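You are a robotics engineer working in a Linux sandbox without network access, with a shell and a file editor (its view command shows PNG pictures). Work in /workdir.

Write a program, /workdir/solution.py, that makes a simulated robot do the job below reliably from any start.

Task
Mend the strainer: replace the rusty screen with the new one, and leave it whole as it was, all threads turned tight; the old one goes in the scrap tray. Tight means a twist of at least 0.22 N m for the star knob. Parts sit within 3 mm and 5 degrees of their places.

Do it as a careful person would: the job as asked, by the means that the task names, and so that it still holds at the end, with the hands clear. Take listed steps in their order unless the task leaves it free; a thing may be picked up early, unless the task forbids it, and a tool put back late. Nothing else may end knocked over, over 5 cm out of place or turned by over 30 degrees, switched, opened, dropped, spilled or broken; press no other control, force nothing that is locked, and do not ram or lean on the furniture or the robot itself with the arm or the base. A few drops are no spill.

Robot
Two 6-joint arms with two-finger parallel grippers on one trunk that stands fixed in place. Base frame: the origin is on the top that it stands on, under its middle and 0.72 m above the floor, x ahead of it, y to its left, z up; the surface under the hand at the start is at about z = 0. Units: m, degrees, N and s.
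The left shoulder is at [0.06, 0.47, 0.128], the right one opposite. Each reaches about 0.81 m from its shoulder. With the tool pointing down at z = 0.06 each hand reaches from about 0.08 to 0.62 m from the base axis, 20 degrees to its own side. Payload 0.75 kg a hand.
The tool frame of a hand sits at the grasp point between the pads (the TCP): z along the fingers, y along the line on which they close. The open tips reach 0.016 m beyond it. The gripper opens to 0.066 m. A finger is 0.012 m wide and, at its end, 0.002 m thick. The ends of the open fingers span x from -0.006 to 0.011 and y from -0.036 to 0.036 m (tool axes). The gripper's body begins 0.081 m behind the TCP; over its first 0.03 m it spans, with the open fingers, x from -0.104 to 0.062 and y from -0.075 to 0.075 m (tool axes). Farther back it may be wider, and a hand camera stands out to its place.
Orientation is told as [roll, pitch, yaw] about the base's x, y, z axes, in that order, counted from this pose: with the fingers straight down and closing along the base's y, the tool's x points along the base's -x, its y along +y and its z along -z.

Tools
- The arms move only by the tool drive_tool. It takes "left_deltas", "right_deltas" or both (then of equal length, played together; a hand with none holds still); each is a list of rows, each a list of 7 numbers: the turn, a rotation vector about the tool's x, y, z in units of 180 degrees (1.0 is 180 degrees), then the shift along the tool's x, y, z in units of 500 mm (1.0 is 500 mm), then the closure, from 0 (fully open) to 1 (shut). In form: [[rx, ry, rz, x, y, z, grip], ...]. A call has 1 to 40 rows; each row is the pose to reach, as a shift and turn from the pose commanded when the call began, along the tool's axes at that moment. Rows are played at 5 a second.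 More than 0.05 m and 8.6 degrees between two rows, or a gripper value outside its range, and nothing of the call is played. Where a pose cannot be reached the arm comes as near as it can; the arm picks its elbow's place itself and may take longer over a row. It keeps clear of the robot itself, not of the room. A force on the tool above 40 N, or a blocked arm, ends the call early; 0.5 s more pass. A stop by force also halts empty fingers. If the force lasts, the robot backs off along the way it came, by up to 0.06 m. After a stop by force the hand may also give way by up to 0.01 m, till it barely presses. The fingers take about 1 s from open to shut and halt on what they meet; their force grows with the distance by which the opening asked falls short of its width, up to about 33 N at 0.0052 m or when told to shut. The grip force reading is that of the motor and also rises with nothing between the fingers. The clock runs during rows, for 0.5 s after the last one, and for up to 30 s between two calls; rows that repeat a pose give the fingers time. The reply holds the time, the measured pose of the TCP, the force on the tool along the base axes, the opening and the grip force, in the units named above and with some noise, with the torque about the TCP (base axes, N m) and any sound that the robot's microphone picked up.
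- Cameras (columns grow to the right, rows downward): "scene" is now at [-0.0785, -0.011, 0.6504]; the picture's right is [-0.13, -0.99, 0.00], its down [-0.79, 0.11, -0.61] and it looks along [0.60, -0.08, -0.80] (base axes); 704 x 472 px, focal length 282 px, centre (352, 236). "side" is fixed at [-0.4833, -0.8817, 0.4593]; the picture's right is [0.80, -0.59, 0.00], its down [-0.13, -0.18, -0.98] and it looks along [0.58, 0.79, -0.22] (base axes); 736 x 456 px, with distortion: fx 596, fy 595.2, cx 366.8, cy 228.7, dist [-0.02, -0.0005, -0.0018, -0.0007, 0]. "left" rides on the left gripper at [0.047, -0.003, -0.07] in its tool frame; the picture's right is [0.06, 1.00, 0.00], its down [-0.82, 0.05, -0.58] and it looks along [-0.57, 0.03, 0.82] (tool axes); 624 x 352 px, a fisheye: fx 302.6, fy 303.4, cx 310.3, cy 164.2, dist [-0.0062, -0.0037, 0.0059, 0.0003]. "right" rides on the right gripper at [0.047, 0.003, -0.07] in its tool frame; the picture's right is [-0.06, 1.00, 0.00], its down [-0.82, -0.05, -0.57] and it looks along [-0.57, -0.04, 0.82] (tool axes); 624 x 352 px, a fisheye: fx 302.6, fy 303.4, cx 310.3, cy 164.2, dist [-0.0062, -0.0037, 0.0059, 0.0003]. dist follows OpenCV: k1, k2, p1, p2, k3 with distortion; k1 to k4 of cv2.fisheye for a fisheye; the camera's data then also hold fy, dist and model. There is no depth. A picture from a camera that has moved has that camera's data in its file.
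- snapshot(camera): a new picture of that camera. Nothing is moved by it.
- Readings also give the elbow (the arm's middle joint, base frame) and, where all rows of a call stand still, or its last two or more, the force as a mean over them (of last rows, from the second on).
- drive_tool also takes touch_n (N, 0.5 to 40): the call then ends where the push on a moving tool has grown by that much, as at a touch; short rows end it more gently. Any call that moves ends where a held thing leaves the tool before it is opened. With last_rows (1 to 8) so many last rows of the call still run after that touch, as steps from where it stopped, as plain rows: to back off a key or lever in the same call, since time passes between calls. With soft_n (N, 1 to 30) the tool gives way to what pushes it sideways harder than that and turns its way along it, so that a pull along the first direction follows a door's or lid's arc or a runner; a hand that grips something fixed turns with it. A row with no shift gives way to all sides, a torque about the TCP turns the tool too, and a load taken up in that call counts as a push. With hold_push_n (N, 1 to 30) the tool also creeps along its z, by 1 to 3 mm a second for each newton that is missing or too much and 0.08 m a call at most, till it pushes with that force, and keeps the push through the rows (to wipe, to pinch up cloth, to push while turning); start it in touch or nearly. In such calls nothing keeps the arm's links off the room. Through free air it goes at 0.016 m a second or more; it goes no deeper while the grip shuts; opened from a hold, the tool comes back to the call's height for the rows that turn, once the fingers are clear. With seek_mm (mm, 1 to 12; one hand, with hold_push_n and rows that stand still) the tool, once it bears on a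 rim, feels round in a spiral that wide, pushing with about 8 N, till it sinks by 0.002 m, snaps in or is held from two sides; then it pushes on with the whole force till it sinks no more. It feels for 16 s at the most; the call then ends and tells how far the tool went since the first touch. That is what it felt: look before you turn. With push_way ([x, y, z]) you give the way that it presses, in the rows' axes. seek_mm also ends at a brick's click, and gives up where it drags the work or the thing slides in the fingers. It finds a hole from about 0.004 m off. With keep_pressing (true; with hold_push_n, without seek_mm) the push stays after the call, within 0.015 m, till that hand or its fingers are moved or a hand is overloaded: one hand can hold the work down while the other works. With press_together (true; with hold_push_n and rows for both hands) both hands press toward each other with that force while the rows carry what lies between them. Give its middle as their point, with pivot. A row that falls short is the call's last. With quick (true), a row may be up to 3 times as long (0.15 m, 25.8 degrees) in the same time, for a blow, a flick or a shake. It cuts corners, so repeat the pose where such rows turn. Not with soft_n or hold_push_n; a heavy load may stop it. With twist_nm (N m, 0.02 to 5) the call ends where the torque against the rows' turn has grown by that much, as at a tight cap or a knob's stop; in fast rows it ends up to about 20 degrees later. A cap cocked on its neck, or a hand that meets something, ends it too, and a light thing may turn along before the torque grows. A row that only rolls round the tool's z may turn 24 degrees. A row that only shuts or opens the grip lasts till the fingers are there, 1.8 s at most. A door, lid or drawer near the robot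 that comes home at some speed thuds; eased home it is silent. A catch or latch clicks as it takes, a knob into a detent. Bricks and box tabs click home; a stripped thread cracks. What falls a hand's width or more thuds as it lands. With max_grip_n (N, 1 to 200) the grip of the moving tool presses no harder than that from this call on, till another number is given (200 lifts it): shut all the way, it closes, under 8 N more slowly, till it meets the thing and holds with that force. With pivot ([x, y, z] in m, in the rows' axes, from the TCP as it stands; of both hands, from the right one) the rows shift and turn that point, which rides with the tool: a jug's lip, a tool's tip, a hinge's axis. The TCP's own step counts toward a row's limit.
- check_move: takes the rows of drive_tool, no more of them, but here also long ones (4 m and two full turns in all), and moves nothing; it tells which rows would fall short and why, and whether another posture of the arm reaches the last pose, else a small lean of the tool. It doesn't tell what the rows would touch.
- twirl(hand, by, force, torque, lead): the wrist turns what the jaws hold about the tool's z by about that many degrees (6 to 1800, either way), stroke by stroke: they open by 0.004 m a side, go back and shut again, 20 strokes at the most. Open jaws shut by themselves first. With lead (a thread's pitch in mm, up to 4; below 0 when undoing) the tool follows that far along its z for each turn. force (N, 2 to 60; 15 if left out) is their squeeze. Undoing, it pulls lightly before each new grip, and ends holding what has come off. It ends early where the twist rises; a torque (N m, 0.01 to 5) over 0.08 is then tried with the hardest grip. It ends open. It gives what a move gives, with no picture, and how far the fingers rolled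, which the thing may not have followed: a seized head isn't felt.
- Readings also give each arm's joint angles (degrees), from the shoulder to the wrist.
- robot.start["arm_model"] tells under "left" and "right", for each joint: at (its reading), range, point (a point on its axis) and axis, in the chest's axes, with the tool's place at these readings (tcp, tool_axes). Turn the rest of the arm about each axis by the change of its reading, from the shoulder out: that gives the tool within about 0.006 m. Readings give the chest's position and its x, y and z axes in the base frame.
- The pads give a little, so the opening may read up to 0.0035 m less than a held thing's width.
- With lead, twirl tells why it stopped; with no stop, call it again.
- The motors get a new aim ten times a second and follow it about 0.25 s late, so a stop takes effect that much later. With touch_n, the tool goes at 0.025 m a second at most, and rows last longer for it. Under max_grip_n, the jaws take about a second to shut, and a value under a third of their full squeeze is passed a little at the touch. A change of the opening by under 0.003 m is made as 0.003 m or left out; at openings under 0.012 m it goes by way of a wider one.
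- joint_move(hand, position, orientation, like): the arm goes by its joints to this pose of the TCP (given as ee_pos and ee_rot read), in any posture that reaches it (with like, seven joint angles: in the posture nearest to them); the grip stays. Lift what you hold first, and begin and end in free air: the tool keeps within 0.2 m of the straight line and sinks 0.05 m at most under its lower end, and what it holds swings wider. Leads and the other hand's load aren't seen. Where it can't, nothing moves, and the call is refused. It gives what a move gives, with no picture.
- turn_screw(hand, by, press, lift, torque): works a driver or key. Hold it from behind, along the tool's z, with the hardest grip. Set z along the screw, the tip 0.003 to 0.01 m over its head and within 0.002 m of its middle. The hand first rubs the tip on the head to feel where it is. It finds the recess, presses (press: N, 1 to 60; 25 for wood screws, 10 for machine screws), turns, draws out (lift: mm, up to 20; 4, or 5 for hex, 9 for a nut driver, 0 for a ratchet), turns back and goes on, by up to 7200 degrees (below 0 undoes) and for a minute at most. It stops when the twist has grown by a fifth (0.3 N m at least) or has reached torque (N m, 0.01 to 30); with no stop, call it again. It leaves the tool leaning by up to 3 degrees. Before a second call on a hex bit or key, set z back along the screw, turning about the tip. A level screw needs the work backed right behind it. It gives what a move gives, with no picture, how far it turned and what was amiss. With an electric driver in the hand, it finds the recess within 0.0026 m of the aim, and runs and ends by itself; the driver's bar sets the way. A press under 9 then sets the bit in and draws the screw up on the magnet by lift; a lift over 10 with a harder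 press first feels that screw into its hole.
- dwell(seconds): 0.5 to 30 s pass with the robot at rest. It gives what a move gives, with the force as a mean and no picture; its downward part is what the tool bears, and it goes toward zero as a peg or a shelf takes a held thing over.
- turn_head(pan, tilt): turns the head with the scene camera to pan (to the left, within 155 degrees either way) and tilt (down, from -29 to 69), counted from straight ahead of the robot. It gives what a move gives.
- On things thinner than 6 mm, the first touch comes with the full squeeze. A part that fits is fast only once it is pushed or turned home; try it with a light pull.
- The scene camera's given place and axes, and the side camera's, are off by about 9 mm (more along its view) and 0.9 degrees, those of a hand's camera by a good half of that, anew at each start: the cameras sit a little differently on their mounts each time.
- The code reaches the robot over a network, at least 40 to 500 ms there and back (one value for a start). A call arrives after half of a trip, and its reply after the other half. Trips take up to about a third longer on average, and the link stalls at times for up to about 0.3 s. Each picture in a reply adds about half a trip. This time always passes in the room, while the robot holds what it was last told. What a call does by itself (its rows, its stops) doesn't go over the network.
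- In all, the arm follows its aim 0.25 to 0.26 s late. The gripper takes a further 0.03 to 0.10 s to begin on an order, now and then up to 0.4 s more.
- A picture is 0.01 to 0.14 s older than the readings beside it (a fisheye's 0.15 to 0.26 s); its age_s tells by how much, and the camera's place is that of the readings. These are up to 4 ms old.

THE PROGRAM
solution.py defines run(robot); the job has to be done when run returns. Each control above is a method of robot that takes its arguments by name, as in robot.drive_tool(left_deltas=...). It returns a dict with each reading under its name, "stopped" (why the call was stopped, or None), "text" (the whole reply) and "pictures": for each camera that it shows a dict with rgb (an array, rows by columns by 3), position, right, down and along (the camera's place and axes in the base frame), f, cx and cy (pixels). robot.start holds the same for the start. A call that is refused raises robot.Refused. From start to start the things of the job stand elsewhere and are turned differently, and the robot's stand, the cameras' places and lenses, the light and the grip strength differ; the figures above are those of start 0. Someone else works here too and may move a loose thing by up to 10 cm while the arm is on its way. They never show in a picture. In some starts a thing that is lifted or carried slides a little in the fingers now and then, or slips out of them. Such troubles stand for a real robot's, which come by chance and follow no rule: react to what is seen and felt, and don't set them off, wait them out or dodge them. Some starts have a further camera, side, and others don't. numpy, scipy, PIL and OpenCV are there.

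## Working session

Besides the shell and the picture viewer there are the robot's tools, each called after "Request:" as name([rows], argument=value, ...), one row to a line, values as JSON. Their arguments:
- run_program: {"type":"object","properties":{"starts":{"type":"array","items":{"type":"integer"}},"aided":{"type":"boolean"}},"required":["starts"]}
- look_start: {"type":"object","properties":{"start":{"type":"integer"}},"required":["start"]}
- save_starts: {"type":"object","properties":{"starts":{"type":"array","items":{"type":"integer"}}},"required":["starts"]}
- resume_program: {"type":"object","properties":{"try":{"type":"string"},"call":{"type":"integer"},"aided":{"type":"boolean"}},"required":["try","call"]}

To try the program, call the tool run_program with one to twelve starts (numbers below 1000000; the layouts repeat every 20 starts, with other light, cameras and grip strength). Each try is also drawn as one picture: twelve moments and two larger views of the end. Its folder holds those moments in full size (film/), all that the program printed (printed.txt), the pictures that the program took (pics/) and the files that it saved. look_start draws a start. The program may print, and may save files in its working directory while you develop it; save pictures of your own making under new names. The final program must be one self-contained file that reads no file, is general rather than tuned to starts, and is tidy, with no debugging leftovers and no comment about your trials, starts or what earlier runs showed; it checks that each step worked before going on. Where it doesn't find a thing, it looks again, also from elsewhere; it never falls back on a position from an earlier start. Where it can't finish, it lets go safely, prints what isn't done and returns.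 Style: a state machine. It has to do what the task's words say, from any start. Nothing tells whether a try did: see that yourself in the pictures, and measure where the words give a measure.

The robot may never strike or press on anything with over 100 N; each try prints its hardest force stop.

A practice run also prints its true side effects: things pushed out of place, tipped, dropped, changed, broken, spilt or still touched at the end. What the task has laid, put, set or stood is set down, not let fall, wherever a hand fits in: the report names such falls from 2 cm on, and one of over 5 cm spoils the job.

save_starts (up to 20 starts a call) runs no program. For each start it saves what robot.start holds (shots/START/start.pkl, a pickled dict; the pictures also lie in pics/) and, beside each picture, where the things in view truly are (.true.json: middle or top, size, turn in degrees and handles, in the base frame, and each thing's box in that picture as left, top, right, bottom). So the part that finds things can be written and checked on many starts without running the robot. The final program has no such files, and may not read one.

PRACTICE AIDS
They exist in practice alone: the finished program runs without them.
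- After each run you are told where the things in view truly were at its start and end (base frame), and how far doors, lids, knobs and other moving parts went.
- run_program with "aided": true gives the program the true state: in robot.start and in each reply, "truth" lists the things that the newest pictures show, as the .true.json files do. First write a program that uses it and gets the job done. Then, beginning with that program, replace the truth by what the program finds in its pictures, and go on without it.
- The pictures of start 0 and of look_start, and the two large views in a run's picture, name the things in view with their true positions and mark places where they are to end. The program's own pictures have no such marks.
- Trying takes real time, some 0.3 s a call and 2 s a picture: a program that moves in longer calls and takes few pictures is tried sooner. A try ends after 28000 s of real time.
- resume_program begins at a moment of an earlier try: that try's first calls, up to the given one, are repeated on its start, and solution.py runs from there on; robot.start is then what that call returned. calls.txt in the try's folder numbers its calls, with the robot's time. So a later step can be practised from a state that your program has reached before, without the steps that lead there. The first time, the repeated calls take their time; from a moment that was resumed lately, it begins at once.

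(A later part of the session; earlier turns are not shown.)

```bash
cd /workdir && cat src/c_parts.py src/d_vision.py
```

```text
# ---------------------------------------------------------------- the strainer and its parts

STUD_Y = 0.056


def strainer_body():
    solids = [Prism(rectangle(44.2, 58.9), 0.5, 10.3, BLUE), Tube(25, 10, 45, BLUE, density=4),
              Tube(39.7, 44.7, 62.4, BLUE, bore=34, density=72), Tube(35, 44.7, 55, BLUE, density=4),
              Tube(31.5, 55, 56.5, VAGUE, density=4)]
    for side in (turn("z", 0), turn("z", 180)):
        pipe = side @ shift(z=0.0302) @ turn("x", -90)
        solids += [Prism(hexagon(7.15), 10.3, 13.9, GREY, side @ shift(x, 0.048), 4) for x in (-0.0338, 0.0338)]
        solids += [Tube(18.15, 20, 62, BLUE, pipe), Tube(13.5, 62, 112, GREY, pipe),
                   Prism(hexagon(20.85), 85.15, 104.6, WARM, pipe, 4),
                   Prism(rectangle(10.9, 67, 36), 43, 54.8, BLUE, side),
                   Tube(8.5, 54.8, 93, VAGUE, side @ shift(y=STUD_Y), density=4),
                   Tube(4.5, 93, 121, VAGUE, side @ shift(y=STUD_Y), density=4)]
    return solids


def star_knob():
    return [Tube(6.35, 0, 23.05, WARM), Tube(10.5, 0.05, 9, DARK, density=16), Tube(15, 8, 23, DARK, density=24)] + [
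        Tube(5.1, 8, 23, DARK, turn("z", angle) @ shift(0.0128), density=12) for angle in range(0, 360, 60)]


def clamp_bar():
    outline = [(12.5, 68), (9, 72), (-9, 72), (-12.5, 68), (-12.5, -68), (-9, -72), (9, -72), (12.5, -68)]
    return [Prism(outline, 13.9, 14, METAL)] + [
        Tube(4.6, 13.95, 14.05, DARK, shift(y=y), density=20) for y in (-STUD_Y, STUD_Y)]


BODY = strainer_body()
KNOB_RING = [Tube(6.35, 10, 23.1, WARM), Tube(12, 0, 23.05, GREY, density=4)]
KNOB = star_knob()
BAR = clamp_bar()
COVER = [Tube(31.9, 9, 10, WARM, density=48), Tube(30.2, 0, 9, WARM, density=48),
         Tube(23.2, 10, 35.3, WARM, density=40), Tube(21.9, 35, 37, WARM, density=40)]
NEW_SCREEN = [Tube(17.7, 66.9, 67, BRIGHT, bore=15.5, density=48), Tube(17.6, 0, 66.9, GREY, bore=15.6, density=4),
              Tube(15.6, 25, 66.9, DARK, bore=15.5, density=4)]
RUSTY_SCREEN = [Tube(17.5, 0, 67, WARM)]
TRAY = [Prism(rectangle(65, 75), 0, 30, WARM, spacing=10)]
LEAFLET = [Prism([(-96.5, 0), (-96, 0), (55.5, 265), (55, 265)], -210, 210, BRIGHT, turn("x", 90), 12)]
LEAFLET_HULL = [Prism([(-96.5, 0), (96.5, 0), (55, 265)], -210, 210, VAGUE, turn("x", 90), 12)]
ROBOT_FOOT = [Tube(50, 0, 52, VAGUE, density=12), Tube(38, 50, 105, VAGUE, density=12),
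              Tube(20, 0, 520, VAGUE, shift(z=0.1) @ turn("y", -17), density=12)] + [
    Tube(radius, 0, height, VAGUE, shift(0.06, y), density=12)
    for y in (-0.47, 0.47) for radius, height in ((115, 25), (75, 180))]
PALM = edge_samples(placed([
    Prism(rectangle(30, 75), -125, -81, VAGUE, spacing=15), Prism(rectangle(25, 25), -100, -58, VAGUE, shift(0.05), 15),
    Prism(rectangle(83, 35), -125, -81, VAGUE, shift(-0.021), 15), Tube(45, -230, -125, VAGUE, density=12)]),
    np.ones(3))[0]


def hand_points(width):
    """Points on the outside of the gripper, in the tool frame."""
    sections = [[(x, y, z) for x in xs for y in (0, thickness)] for xs, thickness, z in (
        ((-2, 9), 2.5, 16), ((-12, 16), 18, -18), ((-27, 28), 42, -58))]
    finger = np.vstack([np.linspace(a, b, 4).reshape(-1, 3) for a, b in zip(sections, sections[1:])]) * MM
    return np.vstack([PALM] + [(finger + [0, width / 2, 0]) * [1, side, 1] for side in (-1, 1)])


def finger_edges(width):
    """Points on the fingers' outline in the tool frame, with directions that keep the finger on one side."""
    pieces = []
    for side in (-1, 1):
        near, far, root, corner, back = (np.array([x, side * (width / 2 / MM + y), z]) * MM for x, y, z in (
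            (4.87, 0, 16), (-1.19, 0, 16), (-15.51, 3.92, -25), (8.68, 2.08, 16), (13.99, 13.2, -10)))
        for a, b, count in ((back, corner, 16), (near, far, 8), (far, root, 24)):
            points, directions = line(a + (b - a) / 10, b - (b - a) / 10, count)
            pieces.append((points, directions * side))
    return joined(pieces)


# ---------------------------------------------------------------- pictures

HUE_OF_LOOK = np.array([0.0, 0.3, -0.45, 0.0, 0.0, 0.0, 0.0])
LIGHT_OF_LOOK = np.array([0, 0, 0, -1, 1, 0, 0])


class View:
    """A picture with its lens and its camera's pose."""

    def __init__(self, picture, camera):
        self.camera, self.rgb = camera, picture["rgb"]
        self.focal = np.array([picture["f"], picture.get("fy", picture["f"])])
        self.centre = np.array([picture["cx"], picture["cy"]])
        self.fisheye = np.r_[picture["dist"][::-1], 1] if picture.get("model") == "fisheye" else None
        self.blocked = np.zeros(self.rgb.shape[:2], np.uint8)
        image = cv2.GaussianBlur(self.rgb.astype(np.float32), (0, 0), 0.6) + 3
        lit = image[::4, ::4].reshape(-1, 3)
        lit = lit[(lit[:, 1] >= np.percentile(lit[:, 1], 45)) & (lit[:, 2] >= 0.85 * lit[:, 0])]
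        self.image = image / np.median(lit / lit[:, 1:2], axis=0).astype(np.float32)

    def project(self, points, camera=None):
        camera = self.camera if camera is None else camera
        local = (np.asarray(points) - camera[:3, 3]) @ camera[:3, :3]
        if self.fisheye is None:
            return self.centre + self.focal * local[..., :2] / np.maximum(local[..., 2:], 1e-3)
        radius = norm(local[..., :2], axis=-1, keepdims=True) + 1e-12
        angle = np.arctan2(radius, local[..., 2:])
        return self.centre + self.focal * local[..., :2] / radius * angle * np.polyval(self.fisheye, angle ** 2)

    def rays(self, pixels):
        flat = (np.asarray(pixels, float) - self.centre) / self.focal
        radius = norm(flat, axis=-1, keepdims=True) + 1e-12
        angle = np.arctan(radius)
        if self.fisheye is not None:
            for _ in range(5):
                angle = radius / np.polyval(self.fisheye, angle ** 2)
        return np.concatenate([flat / radius * np.sin(angle), np.cos(angle)], -1) @ self.camera[:3, :3].T

    def at_height(self, pixels, height):
        rays, eye = self.rays(pixels), self.camera[:3, 3]
        return eye + rays * (height - eye[2]) / np.minimum(rays[..., 2:], -1e-3)

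    def shows(self, pixels, margin=4):
        rows, columns = self.blocked.shape
        inside = ((pixels > margin) & (pixels < np.array([columns, rows]) - 1 - margin)).all(-1)
        index = np.where(inside[..., None], pixels, 0).round().astype(int)
        return inside & (self.blocked[index[..., 1], index[..., 0]] == 0)

    def sample(self, pixels):
        pixels = pixels.astype(np.float32)
        return cv2.remap(self.image, pixels[..., 0], pixels[..., 1], cv2.INTER_LINEAR,
                         borderMode=cv2.BORDER_REPLICATE)

    def block_fingers(self, tool, width):
        for side in (-1, 1):
            for hull in ([(-1.5, 0, 16.3), (9, 0, 16.3), (9, 2.3, 16.3), (-27, 7, -58), (16, 18, -18), (16, 0, -18)],
                         [(-27, 7, -58), (16, 0, -18), (24, 0, -45), (28, 45, -30), (-20, 80, -60), (18, 45, -15)]):
                corners = np.array([(x, side * (width / 2 / MM + y), z) for x, y, z in hull]) * MM
                dense = np.vstack([line(a, b, 8)[0] for i, a in enumerate(corners) for b in corners[:i]] + [corners])
                pixels = self.project(apply(tool, dense)).round().astype(np.int32)
                cv2.fillConvexPoly(self.blocked, cv2.convexHull(pixels), 1)
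        self.blocked = cv2.dilate(self.blocked, np.ones((7, 7), np.uint8))

    def normals(self, points, directions):
        pixels = self.project(points)
        along = self.project(points + 1e-4 * directions) - pixels
        return pixels, along[:, ::-1] * [-1, 1] / (norm(along, axis=1, keepdims=True) + 1e-12)

    def outline(self, target, scene, room=2.0, only_shown=True):
        """The target's edge points that can be seen between two different looks, each some pixels wide."""
        eye, scene = self.camera[:3, 3], target + scene
        points, directions = edge_samples(target, eye)
        keep = np.flatnonzero(self.shows(self.project(points)) | (not only_shown))
        distance = norm(points[keep] - eye, axis=1)
        keep = keep[cast(scene, eye, (points[keep] - eye) / distance[:, None])[0] > distance - MM]
        points = points[keep]
        pixels, normals = self.normals(points, directions[keep])
        probes = pixels + np.array([-room, -0.15, 0.15, room])[:, None, None] * normals
        a, b, c, d = cast(scene, eye, self.rays(probes.reshape(-1, 2)))[1].reshape(4, -1)
        keep = (a == b) & (c == d) & (b != c) & (b != VAGUE) & (c != VAGUE)
        return points[keep], pixels[keep], normals[keep], b[keep], c[keep]

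    def find_edges(self, pixels, normals, before, after, reach):
        """How far along each normal the look turns from before to after, and where it does at all."""
        side = 4
        steps, rows = np.arange(-reach - 2, reach + 2.01, 0.5), np.arange(len(pixels))
        colour = self.sample(pixels[:, None] + steps[:, None] * normals[:, None])
        light, hue = colour[..., 0] + colour[..., 2], hue_of(colour)
        first, second = HUE_OF_LOOK[before][:, None], HUE_OF_LOOK[after][:, None]
        by_hue, brighter = first != second, np.sign(LIGHT_OF_LOOK[after] - LIGHT_OF_LOOK[before])[:, None]
        signal = np.where(by_hue, (hue - first) / np.where(by_hue, second - first, 1), np.log(light))
        low, high = signal[:, :-2 * side], signal[:, 2 * side:]
        rising = np.where(by_hue, 1, np.where(brighter == 0, np.sign(high - low), brighter))
        misfit = (0.7 * np.maximum(0, low - 0.3) + 0.7 * np.maximum(0, 0.6 - high)
                  + np.maximum(0, -0.4 - low) * (first == 0) + np.maximum(0, high - 1.4) * (second == 0))
        score = np.where(by_hue, np.minimum(high, 1.2) - np.maximum(low, -0.2) - misfit,
                         np.minimum((high - low) * rising, 1))
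        steep = np.minimum((signal[:, side + 1:1 - side] - signal[:, side - 1:-1 - side]) * rising, 0.6)
        best = np.argmax(score + 0.5 * steep - 0.25 * np.abs(steps[side:-side]) / reach, axis=1)
        window = rows[:, None], best[:, None] + np.arange(2 * side + 1)
        hue, light = hue[window], light[window]
        ends = light[:, [0, -1]]
        half_hue = (hue[:, [0, -1]] * ends).sum(1, keepdims=True) / ends.sum(1, keepdims=True)
        level = np.where(by_hue, (hue - half_hue) * np.sign(second - first),
                         (light - ends.mean(1, keepdims=True)) * rising[rows, best][:, None])
        crossing = (level[:, :-1] <= 0) & (level[:, 1:] > 0)
        at = np.argmax(crossing * (10 - np.abs(np.arange(2 * side) - side + 0.5)), axis=1)
        found = crossing[rows, at] & (score[rows, best] > np.where(by_hue[:, 0], 0.3, 0.12))
        share = level[rows, at] / np.where(found, level[rows, at] - level[rows, at + 1], 1)
        return steps[best + at] + 0.5 * share, found

    def hide(self, scene, margin=5):
        """A copy of this view with the solids blocked out."""
        view = copy.copy(self)
        mask = np.zeros_like(self.blocked)
        for piece in scene:
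            points = edge_samples([piece], self.camera[:3, 3])[0]
            ahead = points[(points - self.camera[:3, 3]) @ self.camera[:3, 2] > 0.01]
            if len(ahead) > 2:
                cv2.fillConvexPoly(mask, cv2.convexHull(self.project(ahead).round().astype(np.int32)), 1)
        view.blocked = self.blocked | cv2.dilate(mask, np.ones((margin, margin), np.uint8))
        return view

    def slopes(self, blur):
        """The directions in which light and hue rise; of length 1 at a clear edge and 0 on plain ground."""
        fields = []
        for channel in (np.log(self.image[..., 0] + self.image[..., 2]), hue_of(self.image)):
            slope = np.dstack(np.gradient(cv2.GaussianBlur(channel, (0, 0), blur))[::-1])
            fields.append(slope / np.hypot(norm(slope, axis=2, keepdims=True), 0.035 / blur))
        return (np.dstack(fields) * (self.blocked == 0)[..., None]).astype(np.float32)


def hue_of(colour):
    """Blue against warm, whatever the shading."""
    return (colour[..., 2] - colour[..., 0]) / (colour[..., 2] + colour[..., 0])


class Fit:
    """A pose fitted to edges: what the edges tell of it, and how many of them agree."""

    def __init__(self, where, information=None, agreeing=0, expected=0):
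        self.where, self.information = where, np.zeros((6, 6)) if information is None else information
        self.agreeing, self.share = agreeing, agreeing / max(expected, 1)


def fit_pose(start, edges_at, moved, spread, reaches, prior=None):
    """Fit a pose to a picture's edges.

    edges_at(pose) gives the view and its outline; moved(view, pose, points, step) gives the pixels
    to which a small step of the pose takes the outline's points. The prior holds with that spread.
    """
    where, prior, result = start, start if prior is None else prior, Fit(start)
    stiffness = np.diag(1 / spread ** 2)
    for reach in reaches:
        view, (points, pixels, normals, before, after) = edges_at(where)
        if len(points) < 6:
            return Fit(where)
        offsets, found = view.find_edges(pixels, normals, before, after, reach)
        _, slopes = jacobian(lambda step: (moved(view, where, points, step) * normals).sum(1), 6)
        step, scale = np.zeros(6), reach / 2
        for _ in range(3):
            weights = found / (1 + ((offsets - slopes @ step) / scale) ** 2) / max(0.5, reach / 4) ** 2
            information = slopes.T @ (slopes * weights[:, None])
            step = np.linalg.solve(information + stiffness,
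                                   slopes.T @ (weights * offsets) + stiffness @ to_vector(inv(where) @ prior))
            scale = max(0.4, scale * 0.6)
        where = where @ from_vector(step)
        result = Fit(where, information, int((found & (np.abs(offsets - slopes @ step) < 0.8)).sum()), len(points))
    return result


def camera_moved(view, camera, points, step):
    return view.project(points, camera @ from_vector(step))


def part_moved(view, where, points, step):
    return view.project(apply(where @ from_vector(step) @ inv(where), points))


def fit_camera(view, target, scene, spread, reaches, prior=None):
    def edges_at(camera):
        view.camera = camera
        return view, view.outline(target, scene)

    fit = fit_pose(view.camera, edges_at, camera_moved, spread, reaches, prior)
    view.camera = fit.where
    return fit


def fit_part(view, solids, start, scene, spread, reaches, prior=None, offset=EYE):
    return fit_pose(start, lambda where: (view, view.outline(placed(solids, where @ offset), scene)),
                    part_moved, spread, reaches, prior)


def fit_mount(view, width, told):
    """The hand camera's pose in the tool frame, from the outline of the fingers."""
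    points, directions = finger_edges(width)

    def edges_at(mount):
        view.camera = mount
        return view, (points, *view.normals(points, directions),
                      np.full(len(points), DARK), np.full(len(points), GREY))

    guesses = np.stack(np.meshgrid(*(np.arange(-r, r + 0.1, s) for r, s in ((11, 1), (11, 1), (22, 2)))), -1)
    guesses = guesses.reshape(-1, 3) * MM
    _, (_, _, normals, _, _) = edges_at(told)
    pixels = view.project(points[::2] - (guesses @ told[:3, :3].T)[:, None])
    inside, outside = (np.log(view.sample(pixels + s * normals[::2])[..., 1]) for s in (-2.5, 2.5))
    start = told @ shift(*guesses[np.argmax(np.clip(outside - inside, -0.2, 0.5).mean(1))])
    return fit_pose(start, edges_at, camera_moved, sigmas(0.5, 6), (6, 4, 3, 2, 2), told)


def likeness(view, field, target, shifts):
    """How well the target's outline follows the picture's slopes after each of these shifts, up to 1."""
    points, _, normals, before, after = view.outline(target, [], 0.3, False)
    if len(points) < 12:
        return np.zeros(len(shifts))
    keep = slice(None, None, 1 + len(points) // 120)
    points, normals, before, after = points[keep], normals[keep], before[keep], after[keep]
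    pixels = view.project(points + shifts[:, None]).astype(np.float32)
    seen = cv2.remap(field, pixels[..., 0], pixels[..., 1], cv2.INTER_LINEAR)
    bluer = np.sign(HUE_OF_LOOK[after] - HUE_OF_LOOK[before])
    sign = np.where(bluer != 0, bluer, np.sign(LIGHT_OF_LOOK[after] - LIGHT_OF_LOOK[before]))
    slope = np.where(bluer[:, None] != 0, seen[..., 2:], seen[..., :2])
    across = slope[..., 0] * normals[:, 0] + slope[..., 1] * normals[:, 1]
    along = slope[..., 0] * normals[:, 1] - slope[..., 1] * normals[:, 0]
    return (np.where(sign == 0, np.abs(across), across * sign) - 0.5 * np.abs(along)).mean(1)


def search(view, solids, postures, centre, radius, blur):
    """Slide solids about on a level round a centre. Gives the best likeness and the pose that has it."""
    field, best = view.slopes(blur), (-1.0, EYE)
    distance = norm(view.camera[:3, 3] - centre)
    tile = min(0.2 * distance, 1.4 * radius)
    shifts = disc(tile * 0.72, 1.2 * blur * distance / view.focal[0])
    for middle in centre + disc(radius + 0.35 * tile, tile):
        if view.shows(view.project(middle + disc(tile, tile / 2)), 0).any():
            for posture in postures:
                scores = likeness(view, field, placed(solids, shift(*middle) @ posture), shifts)
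                if scores.max() > best[0]:
                    best = scores.max(), shift(*(middle + shifts[scores.argmax()])) @ posture
    return best


def hue_match(view, scene, search):
    """The shift in pixels at which the scene's blue and warm surfaces best match the picture, and how well."""
    rows, columns = view.blocked.shape
    grid = np.stack(np.meshgrid(np.arange(1.5, columns - 2, 4), np.arange(1.5, rows - 2, 4)), -1)
    look = cast(scene, view.camera[:3, 3], view.rays(grid.reshape(-1, 2)))[1].reshape(grid.shape[:2])
    model = np.sign(HUE_OF_LOOK[look]).astype(np.float32)
    hue = hue_of(view.image)
    seen = (np.clip((hue - 0.12) / 0.1, 0, 1) - np.clip((-hue - 0.2) / 0.15, 0, 1)) * (view.blocked == 0)
    seen = cv2.resize(seen.astype(np.float32), model.shape[::-1], interpolation=cv2.INTER_AREA)
    pad = search // 4
    score = cv2.matchTemplate(cv2.copyMakeBorder(seen, pad, pad, pad, pad, cv2.BORDER_CONSTANT), model, cv2.TM_CCORR)
    _, best, _, at = cv2.minMaxLoc(score)
    return 4.0 * (np.array(at) - pad), best / max(1.0, np.abs(model).sum())


def aim_roughly(view, scene, landmark, search):
    """Turn a view's camera so that the scene falls roughly where the picture has it."""
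    pixel = view.project(landmark)
    expected, seen = view.rays(pixel), view.rays(pixel + hue_match(view, scene, search)[0])
    view.camera = pose(Rotation.from_rotvec(np.cross(seen, expected)).as_matrix() @ view.camera[:3, :3],
                       view.camera[:3, 3])
```

```bash
cd /workdir && cat src/e_arm.py src/f_bench.py
```

```text
# ---------------------------------------------------------------- the arms

OPEN_WIDTH = 0.066
JOINTS = [0, 1, 3, 4, 5, 6]
DEAD_BAND = np.radians([0.14, 1.1, 0.3, 0.08, 0.2, 0.15])
RUN_UP = np.radians([0.2, 0.6, 0.6, 0.3, 0.5, 0.3])


class Trouble(Exception):
    """A step has not worked."""


def camera_pose(picture):
    return from_axes([picture["right"], picture["down"], picture["along"]], picture["position"])


class Chain:
    """The kinematics of one arm, as its readings tell them."""

    def __init__(self, start, side):
        model, chest = start["arm_model"][side], from_axes(start["chest axes"], start["chest position"])
        self.zero, self.limits = (np.radians(np.array(model[key])[JOINTS]) for key in ("at", "range"))
        axes = np.array(model["axis"])[JOINTS] @ chest[:3, :3].T
        self.axes, self.pivots = axes / norm(axes, axis=1, keepdims=True), apply(chest, model["point"])[JOINTS]
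        self.home = chest @ from_axes(model["tool_axes"], model["tcp"])

    def forward(self, joints):
        """The tool's pose, and the place and axis of each joint."""
        where, pivots, axes = EYE, np.zeros((6, 3)), np.zeros((6, 3))
        for i, rotation in enumerate(Rotation.from_rotvec(self.axes * (joints - self.zero)[:, None]).as_matrix()):
            pivots[i], axes[i] = apply(where, self.pivots[i]), where[:3, :3] @ self.axes[i]
            where = where @ pose(rotation, self.pivots[i] - rotation @ self.pivots[i])
        return where @ self.home, pivots, axes

    def allows(self, joints):
        return ((joints > self.limits[:, 0] + 0.03) & (joints < self.limits[:, 1] - 0.03)).all()

    def inverse(self, target, joints):
        """The joints that reach a pose, starting from the given ones, or None."""
        for _ in range(30):
            where, pivots, axes = self.forward(joints)
            error = np.r_[target[:3, 3] - where[:3, 3],
                          Rotation.from_matrix(target[:3, :3] @ where[:3, :3].T).as_rotvec()]
            if np.abs(error).max() < 1e-5:
                return joints
            slopes = np.vstack([np.cross(axes, where[:3, 3] - pivots).T, axes.T])
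            step = np.linalg.solve(slopes.T @ slopes + 1e-6 * np.eye(6), slopes.T @ error)
            joints = joints + step * min(1.0, 0.4 / np.abs(step).max())
        return None


class Arm:
    """One arm, moved in the strainer's frame.

    Its true pose differs from its readings by joint offsets, the place of its base and the mount of its
    camera. These are fitted to every picture that it takes of the strainer.
    """

    SPREAD = np.r_[np.radians([1, 1, 1.5, 3, 3, 3]), sigmas([0.2, 0.2, 2], [15, 15, 4]), sigmas(0.5, 6)]

    def __init__(self, robot, side):
        self.robot, self.side, self.chain = robot, side, Chain(robot.start, side)
        self.base_guess, self.errors, self.nudge, self.sightings = EYE, np.zeros(18), EYE, []
        self.closure, self.mount_fit = 0.0, None
        self.read(robot.start)
        self.command, self.sag = self.read_pose, np.zeros(6)
        self.told_mount = inv(self.read_pose) @ camera_pose(robot.start["pictures"][side])

    def read(self, reply):
        self.reply, self.width = reply, reply[f"{self.side}_width"]
        rotation = Rotation.from_euler("xyz", reply[f"{self.side}_ee_rot"], degrees=True).as_matrix()
        self.read_pose = pose(rotation @ POINTING_DOWN, reply[f"{self.side}_ee_pos"])
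        self.joints = np.radians(np.array(reply[f"{self.side}_joint angles"])[JOINTS])
        self.take_pose(self.read_pose)
        return reply

    def take_pose(self, read_pose):
        joints = self.chain.inverse(read_pose, self.joints)
        self.joints = self.joints if joints is None else joints

    # -- calibration

    def base(self, errors):
        return self.base_guess @ from_vector(errors[6:12])

    def model_tool(self, joints, errors):
        return self.base(errors) @ self.chain.forward(joints + errors[:6])[0]

    def model_mount(self, errors):
        return self.told_mount @ from_vector(errors[12:])

    @property
    def tool(self):
        return self.nudge @ self.model_tool(self.joints, self.errors)

    @property
    def mount(self):
        return self.model_mount(self.errors)

    def joints_for(self, target, seed):
        joints = self.chain.inverse(inv(self.nudge @ self.base(self.errors)) @ target, seed + self.errors[:6])
        return None if joints is None else joints - self.errors[:6]

    def posture(self, target):
        """The joints for a pose anywhere in reach, with the elbow still a little bent, or None."""
        joints = self.joints_for(target, self.joints)
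        if joints is None:
            return None
        joints[5] = wrap(joints[5], 2 * np.pi)
        return joints if self.chain.allows(joints) and joints[2] > np.radians(20) else None

    def calibrate(self):
        def whitener(fit, noise):
            covariance = inv(fit.information + 1e-3 * np.eye(6)) * 4 + np.diag(noise ** 2)
            return np.linalg.cholesky(inv(covariance)).T

        seen = [(joints, inv(fit.where), whitener(fit, sigmas(0.05, 0.25))) for joints, fit in self.sightings[-24:]]
        mounted = whitener(self.mount_fit, sigmas(0.02, 0.05))

        def misfit(step):
            errors = self.errors + step
            mount = self.model_mount(errors)
            return np.concatenate([errors / self.SPREAD, mounted @ to_vector(inv(self.mount_fit.where) @ mount)] + [
                white @ to_vector(back @ self.model_tool(joints, errors) @ mount) for joints, back, white in seen])

        for _ in range(3 if len(seen) < 4 else 1):
            residuals, slopes = jacobian(misfit, 18)
            self.errors = self.errors - np.linalg.lstsq(slopes, residuals, rcond=None)[0]

    def picture(self):
        picture = self.robot.snapshot(camera=self.side)["pictures"][self.side]
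        self.take_pose(camera_pose(picture) @ inv(self.told_mount))
        if self.mount_fit is None:
            fit = fit_mount(View(picture, EYE), self.width, self.told_mount)
            if fit.share < 0.6:
                raise Trouble("the fingers are not clear in the hand's picture")
            self.mount_fit = fit
            self.calibrate()
        view = View(picture, self.tool @ self.mount)
        view.block_fingers(self.tool, self.width)
        return view

    def sight(self, view, target, scene):
        """Correct the arm's pose by the strainer in a view. False where too little of it is seen."""
        expected = view.camera
        if len(self.sightings) < 2:
            aim_roughly(view, target + scene, [0, 0, 0.04], 64)
            fit = fit_camera(view, target, scene, sigmas(4, 15), (16, 12, 12, 8, 8, 6, 4, 3, 2, 2), expected)
        else:
            fit = fit_camera(view, target, scene, sigmas(1, 3), (8, 5, 3, 2, 2))
        if fit.agreeing < 30 or fit.share < 0.6:
            view.camera = expected
            return False
        self.sightings.append((self.joints, fit))
        self.calibrate()
        modelled = self.model_tool(self.joints, self.errors) @ self.mount
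        stiffness = np.diag(1 / sigmas(0.15, 0.6) ** 2)
        step = np.linalg.solve(fit.information + stiffness, fit.information @ to_vector(inv(modelled) @ fit.where))
        view.camera = modelled @ from_vector(step)
        self.nudge = view.camera @ inv(modelled)
        return True

    # -- motion

    def plan(self, targets, stride):
        """The joints along straight lines through the targets."""
        path, here = [self.joints], self.tool
        for target in targets:
            change = to_vector(inv(here) @ target)
            count = int(np.ceil(max(norm(change[3:]) / stride, np.degrees(norm(change[:3])) / 7, 1e-6)))
            for i in range(1, count + 1):
                joints = self.joints_for(between(here, target, i / count), path[-1])
                if joints is None or not self.chain.allows(joints):
                    raise Trouble(f"the {self.side} arm cannot reach")
                path.append(joints)
            here = target
        return path[1:]

    def drive(self, poses, **options):
        """Command these poses in turn, given as the readings tell them."""
        rows, previous = [], self.command
        for wanted in poses:
            change = to_vector(inv(previous) @ wanted)
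            rolls = norm(np.delete(change, 2)) < 1e-6
            count = int(max(norm(change[3:]) / 0.045, np.degrees(norm(change[:3])) / (23 if rolls else 8.3))) + 1
            rows += [between(previous, wanted, i / count) for i in range(1, count + 1)]
            previous = wanted
        for first in range(0, len(rows), 40):
            deltas = [[*map(float, to_vector(inv(self.command) @ row) / np.repeat([np.pi, 0.5], 3)), self.closure]
                      for row in rows[first:first + 40]]
            self.read(self.robot.drive_tool(**{f"{self.side}_deltas": deltas}, **options))
            if self.reply["stopped"]:
                self.command = self.read_pose
                return False
            self.command = rows[first:first + 40][-1]
        return True

    @property
    def commanded(self):
        return self.chain.inverse(self.command, self.joints)

    def play(self, path, **options):
        return self.drive([self.chain.forward(joints)[0] for joints in path], **options)

    def follow(self, path, **options):
        """Run through joint positions, leading each joint by its friction."""
        rows, previous = [], self.joints
        lead = np.clip((self.commanded - self.joints - self.sag) / DEAD_BAND, -1, 1)
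        for joints in path:
            lead = np.clip(lead + (joints - previous) / np.radians(0.06), -1, 1)
            rows.append(joints + self.sag + lead * DEAD_BAND)
            previous = joints
        return self.play(rows + rows[-1:], **options)

    def travel(self, path):
        """Run through free air, and learn how far each joint hangs off its command."""
        if not self.follow(path):
            raise Trouble(f"the {self.side} arm was stopped: {self.reply['stopped']}")
        self.sag += 0.5 * np.clip(path[-1] - self.joints, -DEAD_BAND - 0.005, DEAD_BAND + 0.005)

    def move(self, *targets, stride=0.03):
        self.travel(self.plan(targets, stride))

    def off(self, target, point=EYE):
        """How far a point that rides with the tool is from where the target pose has it."""
        return (self.tool @ point - target @ point)[:3, 3]

    def settle(self, target, within, point=EYE, tries=12):
        """Come to rest on a pose in free air. Every joint backs off and arrives from the same side each time."""
        goal = self.joints_for(target, self.joints)
        way = np.where(self.joints_for(raised(target, -MM), goal) - goal < -2e-4, -1.0, 1.0)
        aim, back = goal + self.sag + way * DEAD_BAND, way * (2 * DEAD_BAND + RUN_UP)
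        ease = way * DEAD_BAND * [1, 0, 0, 1, 0, 1]
        for attempt in range(tries):
            if not self.play([aim - share * back for share in (1, 1, 0.3, 0.15, 0.05, 0, 0)] + [aim - ease]):
                raise Trouble(f"the {self.side} arm was stopped: {self.reply['stopped']}")
            off = self.off(target, point)
            if norm(off[:2]) < within * (1 + attempt / tries) and abs(off[2]) < 2 * MM:
                break
            aim = aim + (goal - self.joints) * (0.9 if attempt < 2 else 0.5)
        self.sag = aim - goal - way * DEAD_BAND
        return attempt

    def nudge_by(self, steps, **options):
        """Shift and turn the command along the tool's own axes."""
        return self.drive([self.command @ step for step in steps], **options)

    def set_opening(self, width, then=(), **options):
        """Open or shut the fingers, and go on with these steps once they are there."""
        self.closure = float(np.clip(1 - width / OPEN_WIDTH, 0, 1))
        return self.nudge_by([EYE, EYE, *then], **options)
# ---------------------------------------------------------------- the bench

ON_A_LEVEL = sigmas([0.2, 0.2, 5], [5, 5, 0.4])


class Thing:
    """Something on the bench: how it looks, the room that it takes, and its pose while that is known."""

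    def __init__(self, name, solids, hull, yaws, likeness_needed, blur=1.8):
        self.name, self.solids, self.marks, self.hull, self.place = name, solids, solids, hull, None
        self.postures = [turn("z", yaw) for yaw in yaws]
        self.likeness_needed, self.blur = likeness_needed, blur
        self.points = edge_samples(placed(hull), np.ones(3))[0]
        self.height, self.radius = self.points[:, 2].max(), norm(self.points[:, :2], axis=1).max()


class Part(Thing):
    """A part of the strainer. It is gripped along its x axis, and again after each turn by its period."""

    def fitted(self, seat, entry, grip_height, width, period=15):
        self.seat, self.entry, self.grip_height, self.width, self.period = seat, entry, grip_height, width, period
        self.place, self.seated = seat, True
        return self

    def grasps(self, tilts):
        return [above((0, 0, self.grip_height - abs(tilt) / 6 * MM), 90 + yaw) @ turn("y", tilt)
                for yaw in range(0, 360, self.period) for tilt in tilts]

    def turned(self, place):
        return [place @ turn("z", yaw) for yaw in range(0, 360, 180 if self.period == 180 else 15)]


class Knob(Part):
    """A star knob. Its turns are counted in degrees from the thread's start."""

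    PITCH, THREAD = 0.00125, 2160

    def __init__(self, name, y):
        super().__init__(name, KNOB, [Tube(18.5, 0, 22.9, VAGUE, density=12)], range(0, 60, 10), 0.35)
        self.fitted(shift(0, y, 0.107), 0.013, 0.0195, 0.031, 60)
        self.marks, self.turns, self.tight = KNOB_RING, self.THREAD, True

    @property
    def on_thread(self):
        return raised(self.seat, self.PITCH * (self.THREAD - np.clip(self.turns, 0, self.THREAD)) / 360)


class Bench:
    """All that is known of the bench, in the strainer's frame."""

    def __init__(self):
        screen = [Tube(17.8, 0, 67, VAGUE, density=12)]
        self.base, self.overview = EYE, None
        self.knobs = [Knob("left star knob", STUD_Y), Knob("right star knob", -STUD_Y)]
        self.bar = Part("clamp bar", BAR, [Prism(rectangle(12.7, 72.2), 0, 14.2, VAGUE, spacing=12)],
                        range(0, 180, 5), 0.5).fitted(shift(z=0.093), 0.027, 0.019, 0.0246, 180)
        self.cover = Part("cover", COVER, [Tube(32.2, 0, 10.3, VAGUE, density=16), Tube(23.5, 10, 37, VAGUE, density=12)],
                          [0], 0.45).fitted(shift(z=0.056), 0.027, 0.034, 0.0463)
        self.old_screen = Part("rusty screen", RUSTY_SCREEN, screen, [0], 0.45).fitted(
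            shift(z=0.016), 0.04, 0.066, 0.0342)
        self.new_screen = Part("new screen", NEW_SCREEN, screen, [0], 0.22, 0.8).fitted(
            shift(z=0.016), 0.04, 0.066, 0.0342)
        self.new_screen.place, self.new_screen.seated = None, False
        self.tray = Thing("scrap tray", TRAY, [Prism(rectangle(66, 76), 0, 31, VAGUE, spacing=20)], range(0, 180, 10), 0.4)
        self.leaflet = Thing("leaflet", LEAFLET, LEAFLET_HULL, range(-45, 46, 3), 0.35)
        self.things = [*self.knobs, self.bar, self.cover, self.old_screen, self.new_screen, self.tray, self.leaflet]

    def surroundings(self, *without):
        return placed(ROBOT_FOOT, self.base) + [
            piece for thing in self.things if thing.place is not None and thing not in without
            for piece in placed(thing.hull, thing.place)]

    def scene(self, *without):
        return placed(BODY) + self.surroundings(*without)

    def seated(self):
        return [thing for thing in self.things if isinstance(thing, Part) and thing.seated]

    def landmarks(self):
        return placed(BODY) + [piece for knob in self.knobs if knob.tight for piece in placed(KNOB_RING, knob.seat)]

    def clearance(self, points, *without):
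        return np.min([solid.distance(apply(inv(where), points)) for solid, where in self.scene(*without)], axis=0)

    def spot(self, view, thing, centre, radius, load=()):
        """The pose of a thing that lies anywhere within a radius, or None."""
        view = view.hide(self.scene(thing) + list(load))
        score, where = search(view, thing.solids, thing.postures, np.asarray(centre, float), radius, thing.blur)
        return where if score > thing.likeness_needed else None

    def confirm(self, view, thing, expected, load=()):
        """The exact pose of a thing that lies about where it is expected, or None."""
        postures = [pose(expected[:3, :3], np.zeros(3))]
        score, where = search(view.hide(load), thing.solids, postures, expected[:3, 3], 0.012, min(thing.blur, 1.4))
        fit = fit_part(view, thing.marks, where, self.scene(thing) + list(load), ON_A_LEVEL, (6, 4, 2, 2))
        good = score > 0.6 * thing.likeness_needed and fit.agreeing >= 10 and fit.share > 0.45
        return fit.where if good else None

    def free_spots(self, part):
        """Poses on bare table for a part, away from everything else; those nearest to its seat first."""
        spots = disc(0.34, 0.02)
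        spots = spots[(apply(inv(self.base), spots)[:, 0] > -0.09) & (self.clearance(spots + [0, 0, 0.01], part) > 0.06)]
        busy = norm(self.overview.slopes(1.5).reshape(*self.overview.blocked.shape, 2, 2), axis=3).max(2) > 0.75
        for spot in spots[np.argsort(norm(spots - part.seat[:3, 3], axis=1))]:
            for yaw in (0, 90) if part.period == 180 else (0,):
                where = shift(*spot) @ turn("z", yaw)
                pixels = self.overview.project(apply(where, part.points * [1, 1, 0] + disc(0.03, 0.015)[:, None]))
                column, row = pixels.reshape(-1, 2).round().astype(int).T
                if (self.overview.shows(pixels).all() and not busy[row, column].any()
                        and self.clearance(apply(where, part.points), part).min() > 0.05):
                    yield where
```

```bash
cd /workdir && cat src/g_hand.py
```

```text
# ---------------------------------------------------------------- handling

FINGERTIP = 0.016
CLUTTER_HEIGHT = 0.04
SLIDING = sigmas([0.3, 1.0, 0.3], [0.6, 0.2, 5])


class Hand(Arm):
    """An arm that knows the bench and what it holds."""

    def __init__(self, robot, side, bench):
        super().__init__(robot, side)
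        self.bench, self.held, self.grip, self.parked = bench, None, EYE, False

    @property
    def shoulder(self):
        return apply(self.base(self.errors), self.chain.pivots[0])

    @property
    def load(self):
        return placed(self.held.hull, self.tool @ self.grip) if self.held else []

    def look(self):
        view = self.picture()
        self.sight(view, self.bench.landmarks(), self.bench.surroundings() + self.load)
        return view

    # -- getting about

    def riders(self, width=None):
        points = hand_points(self.width if width is None else width)
        return np.vstack([points, apply(self.grip, self.held.points)]) if self.held else points

    def room(self, path, *without, width=None):
        """How near the hand, its load and the forearm come to anything along a path."""
        base, riders, hand, forearm = self.nudge @ self.base(self.errors), self.riders(width), [], []
        for joints in path:
            tool, pivots, _ = self.chain.forward(joints + self.errors[:6])
            hand.append(apply(base @ tool, riders))
            forearm.append(apply(base, np.linspace(pivots[2], pivots[4], 8)[2:]))
        return min(self.bench.clearance(np.vstack(hand), *without).min(),
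                   self.bench.clearance(np.vstack(forearm), *without).min() - 0.035)

    def drawn_in(self, target, height):
        """The joints for a pose raised to a height, drawn toward the shoulder as far as the reach needs."""
        inward = (self.shoulder - target[:3, 3]) * [1, 1, 0]
        for share in np.arange(0, 0.3, 0.02):
            joints = self.posture(shift(*(share * inward)) @ raised(target, height - target[2, 3]))
            if joints is not None:
                return joints
        return None

    def route(self, target, margin):
        """The lowest way to a pose that keeps clear of everything, or None."""
        start, goal = self.tool, self.posture(target)
        if goal is None:
            return None
        needed = min(margin, self.room([self.joints]), self.room([goal])) - 2 * MM
        lowest = max(start[2, 3], target[2, 3])
        if norm((target - start)[:2, 3]) > 0.02:
            lowest = max(lowest, CLUTTER_HEIGHT + start[2, 3] - apply(start, self.riders())[:, 2].min())
        over_strainer = [pose(where[:3, :3], [0.02, 0, 0]) for where in (start, target)]
        for height in np.arange(lowest, max(0.37, lowest + MM), 0.015):
            for via in ([], over_strainer):
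                corners = [self.drawn_in(where, height) for where in (start, *via, target)]
                if all(corner is not None for corner in corners):
                    path = self.subdivided([self.joints, *corners, goal])
                    if self.room(path) >= needed:
                        return path
        return None

    def subdivided(self, corners):
        path = []
        for a, b in zip(corners, corners[1:]):
            length = norm((self.chain.forward(a)[0] - self.chain.forward(b)[0])[:3, 3])
            count = int(np.ceil(max(length / 0.025, np.degrees(np.abs(b - a).max()) / 7, 1)))
            path += list(np.linspace(a, b, count + 1)[1:]) + [b] * int(length > 0.02)
        return path

    def go(self, targets, margin=0.02):
        """Travel to the first of these poses to which there is a way."""
        for target in itertools.islice(targets, 8):
            path = self.route(target, margin)
            if path is not None:
                self.parked = False
                self.travel(path)
                self.nudge = EYE
                return target
        raise Trouble(f"the {self.side} hand finds no free way")

    def ranked(self, targets, lift=0.0, least_room=0.004, without=(), width=None):
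        """Those poses that the hand can take and rise from; the roomy and near ones first."""
        choices = []
        for target in targets:
            path = [self.posture(target)] + ([self.posture(raised(target, lift))] if lift else [])
            if all(joints is not None for joints in path):
                room = self.room(path, *without, width=width)
                if room > least_room:
                    effort = abs(path[0][5] - self.joints[5]) + max(0.0, abs(path[0][5]) - 2.2) * 4
                    choices.append((effort + (180 - lean(target)) / 4 - 300 * min(room - least_room, 0.016), target))
        return [target for _, target in sorted(choices, key=lambda choice: choice[0])]

    def viewpoints(self, point, ahead, depth, yaws=range(0, 360, 30), without=(), least_room=0.02):
        """Poses from which the camera has a free view of a point that lies so far ahead of the fingers and below."""
        def sees(tool):
            eye = apply(tool @ self.mount, np.zeros(3))
            distance = norm(point - eye)
            return cast(self.bench.scene(*without), eye, (point - eye)[None] / distance)[0][0] > distance - 0.002

        tools = [above(point, yaw) @ shift(ahead, 0, -depth) for yaw in yaws]
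        return self.ranked([tool for tool in tools if sees(tool)], least_room=least_room)

    def rest_pose(self):
        return self.base_guess @ above((0.2, 0.36 if self.side == "left" else -0.36, 0.33), 0)

    def park(self):
        if not self.parked:
            self.go([self.rest_pose()])
            self.parked = True

    def learn_errors(self):
        """Look at the strainer from several sides, until the arm knows where it truly is."""
        for turned in (0, 60, 150, 240, 120, 300, 30, 210):
            if len(self.sightings) >= 4:
                return
            depth, margin = (0.2, 0.045) if len(self.sightings) < 2 else (0.15, 0.025)
            sign = -1 if self.side == "left" else 1
            for yaw in sign * turned + np.array([0, 20, -20, 40, -40]):
                ahead = 0.03 + 0.045 * abs(np.sin(np.radians(yaw)))
                tools = self.ranked([above((0, 0, 0.04), yaw) @ shift(ahead, 0, -depth)], least_room=margin)
                if tools:
                    self.go(tools, margin)
                    self.look()
                    break
        if len(self.sightings) < 3:
            raise Trouble(f"the {self.side} hand cannot make out the strainer")

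    # -- holding

    def holds(self, part):
        return abs(self.width - part.width) < 0.0035

    def check_hold(self):
        if not self.holds(self.held):
            part, self.held = self.held, None
            part.place, part.seated = None, False
            raise Trouble(f"the {part.name} has slipped out")

    def regauge(self):
        """Find how far the held part has slid in the fingers. False where it does not look as it should."""
        part, view = self.held, self.look()
        tool = view.camera @ inv(self.mount)
        slides = np.arange(-6, 14, 0.5)[:, None] * MM * tool[:3, 2]
        scores = likeness(view, view.slopes(1.2), placed(part.marks, tool @ self.grip), slides)
        start = shift(*slides[scores.argmax()]) @ tool
        fit = fit_part(view, part.marks, start, self.bench.scene(), SLIDING, (4, 3, 2, 2), offset=self.grip)
        if fit.agreeing < 8 or fit.share < 0.5:
            return False
        self.grip = inv(tool) @ fit.where @ self.grip
        return True

    def sink(self, target, stride):
        """Go down to a pose, pushing only lightly if something is in the way. Gives the height left."""
        aim = target
        for _ in range(2):
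            if not self.follow(self.plan([aim], stride)):
                raise Trouble(f"the {self.side} hand met something: {self.reply['stopped']}")
            left = self.off(target)[2]
            if left < 1.5 * MM:
                break
            aim = raised(target, -min(left, 3 * MM))
        return left

    def rise(self, height, stride=0.008):
        tool = self.tool
        self.move(above(tool[:3, 3] + [0, 0, height], heading(tool)) if lean(tool) > 177 else raised(tool, height),
                  stride=stride)

    def reach_for(self, part, grasp):
        """Bring the open fingers down round a part."""
        over = part.height - part.grip_height + FINGERTIP + 0.014
        self.set_opening(min(part.width + 0.02, OPEN_WIDTH))
        self.go([raised(part.place @ grasp, over)])
        view = self.look()
        if not part.seated:
            found = self.bench.confirm(view, part, part.place)
            if found is None:
                raise Trouble(f"the {part.name} is not where it was")
            part.place = found
        target = part.place @ grasp
        self.settle(raised(target, over), 0.8 * MM)
        if self.sink(target, 0.006) > 4 * MM:
            raise Trouble(f"the fingers do not get down beside the {part.name}")

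    def pick_up(self, part, grasp):
        self.reach_for(part, grasp)
        self.set_opening(0, max_grip_n=200)
        if not self.holds(part):
            raise Trouble(f"the fingers missed the {part.name}")
        if not part.seated:
            view = self.picture()
            across = (self.tool[:3, 3] - part.place[:3, 3]) @ self.tool[:3, 1] * self.tool[:3, 1] * [1, 1, 0]
            fit = fit_part(view, part.marks, shift(*across) @ part.place, self.bench.scene(part), ON_A_LEVEL, (8, 4, 2, 2))
            if fit.agreeing < 8 or fit.share < 0.45:
                raise Trouble(f"the {part.name} does not look right in the fingers")
            part.place = fit.where
        self.lift(part)

    def lift(self, part):
        self.held, self.grip = part, inv(self.tool) @ part.place
        height = part.seat[2, 3] + part.entry + 0.012 - part.place[2, 3] if part.seated else 0.02
        part.place, part.seated = None, False
        self.rise(height, 0.005)
        self.check_hold()

    def let_go(self):
        """Open the fingers and rise clear of the part, which stays where it is."""
        part, self.held = self.held, None
        part.place = self.tool @ self.grip
        self.set_opening(min(part.width + 0.02, OPEN_WIDTH))
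        self.rise(apply(part.place, part.points)[:, 2].max() + FINGERTIP + 0.025 - self.tool[2, 3])

    def put_down(self, places, *without):
        """Set the held part down in the first of these places that the hand can get to."""
        part, width = self.held, self.held.width + 0.02
        hover = 0.015 + max([thing.height for thing in without], default=0)
        targets = (raised(tool, hover) for place in places for tool in self.ranked(
            [where @ inv(self.grip) for where in part.turned(place)], 0.07, 0.012, without, width)[:1])
        target = raised(self.go(targets), -hover)
        self.check_hold()
        self.follow(self.plan([raised(target, -3 * MM)], 0.004))
        self.check_hold()
        self.let_go()
        part.place = pose(turn("z", heading(part.place))[:3, :3], [*part.place[:2, 3], (target @ self.grip)[2, 3]])

    def put_aside(self):
        part = self.held
        self.put_down(place for place in self.bench.free_spots(part)
                      if 0.2 < norm((place[:3, 3] - self.shoulder)[:2]) < 0.48)

    # -- fitting

    def insert(self, seat):
        """Lower the held part into its seat, feeling round for it where it does not go in at once."""
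        part = self.held
        entry = part.seat[2, 3] + part.entry - seat[2, 3]
        tools = self.ranked([where @ inv(self.grip) for where in part.turned(seat)], entry + 0.025, -0.02)
        seat = raised(self.go(raised(tool, entry + 0.02) for tool in tools), -entry - 0.02) @ self.grip
        self.lower_into(seat, entry)

    def lower_into(self, seat, entry):
        part = self.held
        for dx, dy in [(0, 0), (0, 0), (1, 0), (-1, 0), (0, 1), (0, -1)]:
            self.check_hold()
            if not self.regauge():
                raise Trouble(f"the {part.name} has shifted in the fingers")
            target = shift(dx * MM, dy * MM) @ seat @ inv(self.grip)
            self.settle(raised(target, entry + 0.004), 0.3 * MM, self.grip)
            entered = entry < 0.01 or self.sink(raised(target, entry - 0.008), 0.002) < 4 * MM
            if entered:
                self.follow(self.plan([raised(target, -2 * MM)], 0.002))
                self.check_hold()
                if self.off(seat @ inv(self.grip))[2] > 2.5 * MM:
                    self.regauge()
                if self.off(seat @ inv(self.grip))[2] < 3 * MM:
                    return
            self.move(raised(seat @ inv(self.grip), entry + 0.012), stride=0.005)
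        raise Trouble(f"the {part.name} does not go into its seat")

    # -- turning

    def sweep(self, point):
        """The lowest and highest yaw between which the hand is free to roll over a point."""
        joints = self.posture(above(point, heading(self.tool)))
        if joints is None:
            joints = self.posture(above(point, heading(self.tool) + 180))
        if joints is None:
            raise Trouble(f"the {self.side} hand cannot reach the knob")
        middle = np.r_[joints[:5], 0]
        way = np.sign(self.chain.forward(middle)[2][5, 2])
        rolls = np.arange(-165, 166, 5)
        free = [self.room([np.r_[joints[:5], way * np.radians(roll)]], *self.bench.seated(), width=0.05) > 0.015 for roll in rolls]
        runs = [list(run) for is_free, run in itertools.groupby(zip(rolls, free), lambda pair: pair[1]) if is_free]
        run = max(runs, key=len, default=[])
        if len(run) < 28:
            raise Trouble("there is no room to turn the knob")
        yaw = heading(self.model_tool(middle, self.errors))
        return yaw + run[0][0], yaw + run[-1][0]

    def centre_on(self, target):
        for _ in range(3):
            if norm(self.off(target) * [1, 1, 0.5]) > 1.2 * MM:
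                self.move(target)


def rolled(degrees, step):
    """Steps that roll the tool anticlockwise, as seen from above."""
    count = int(np.ceil(abs(degrees) / step))
    return [turn("z", -degrees * i / count) for i in range(1, count + 1)]
```

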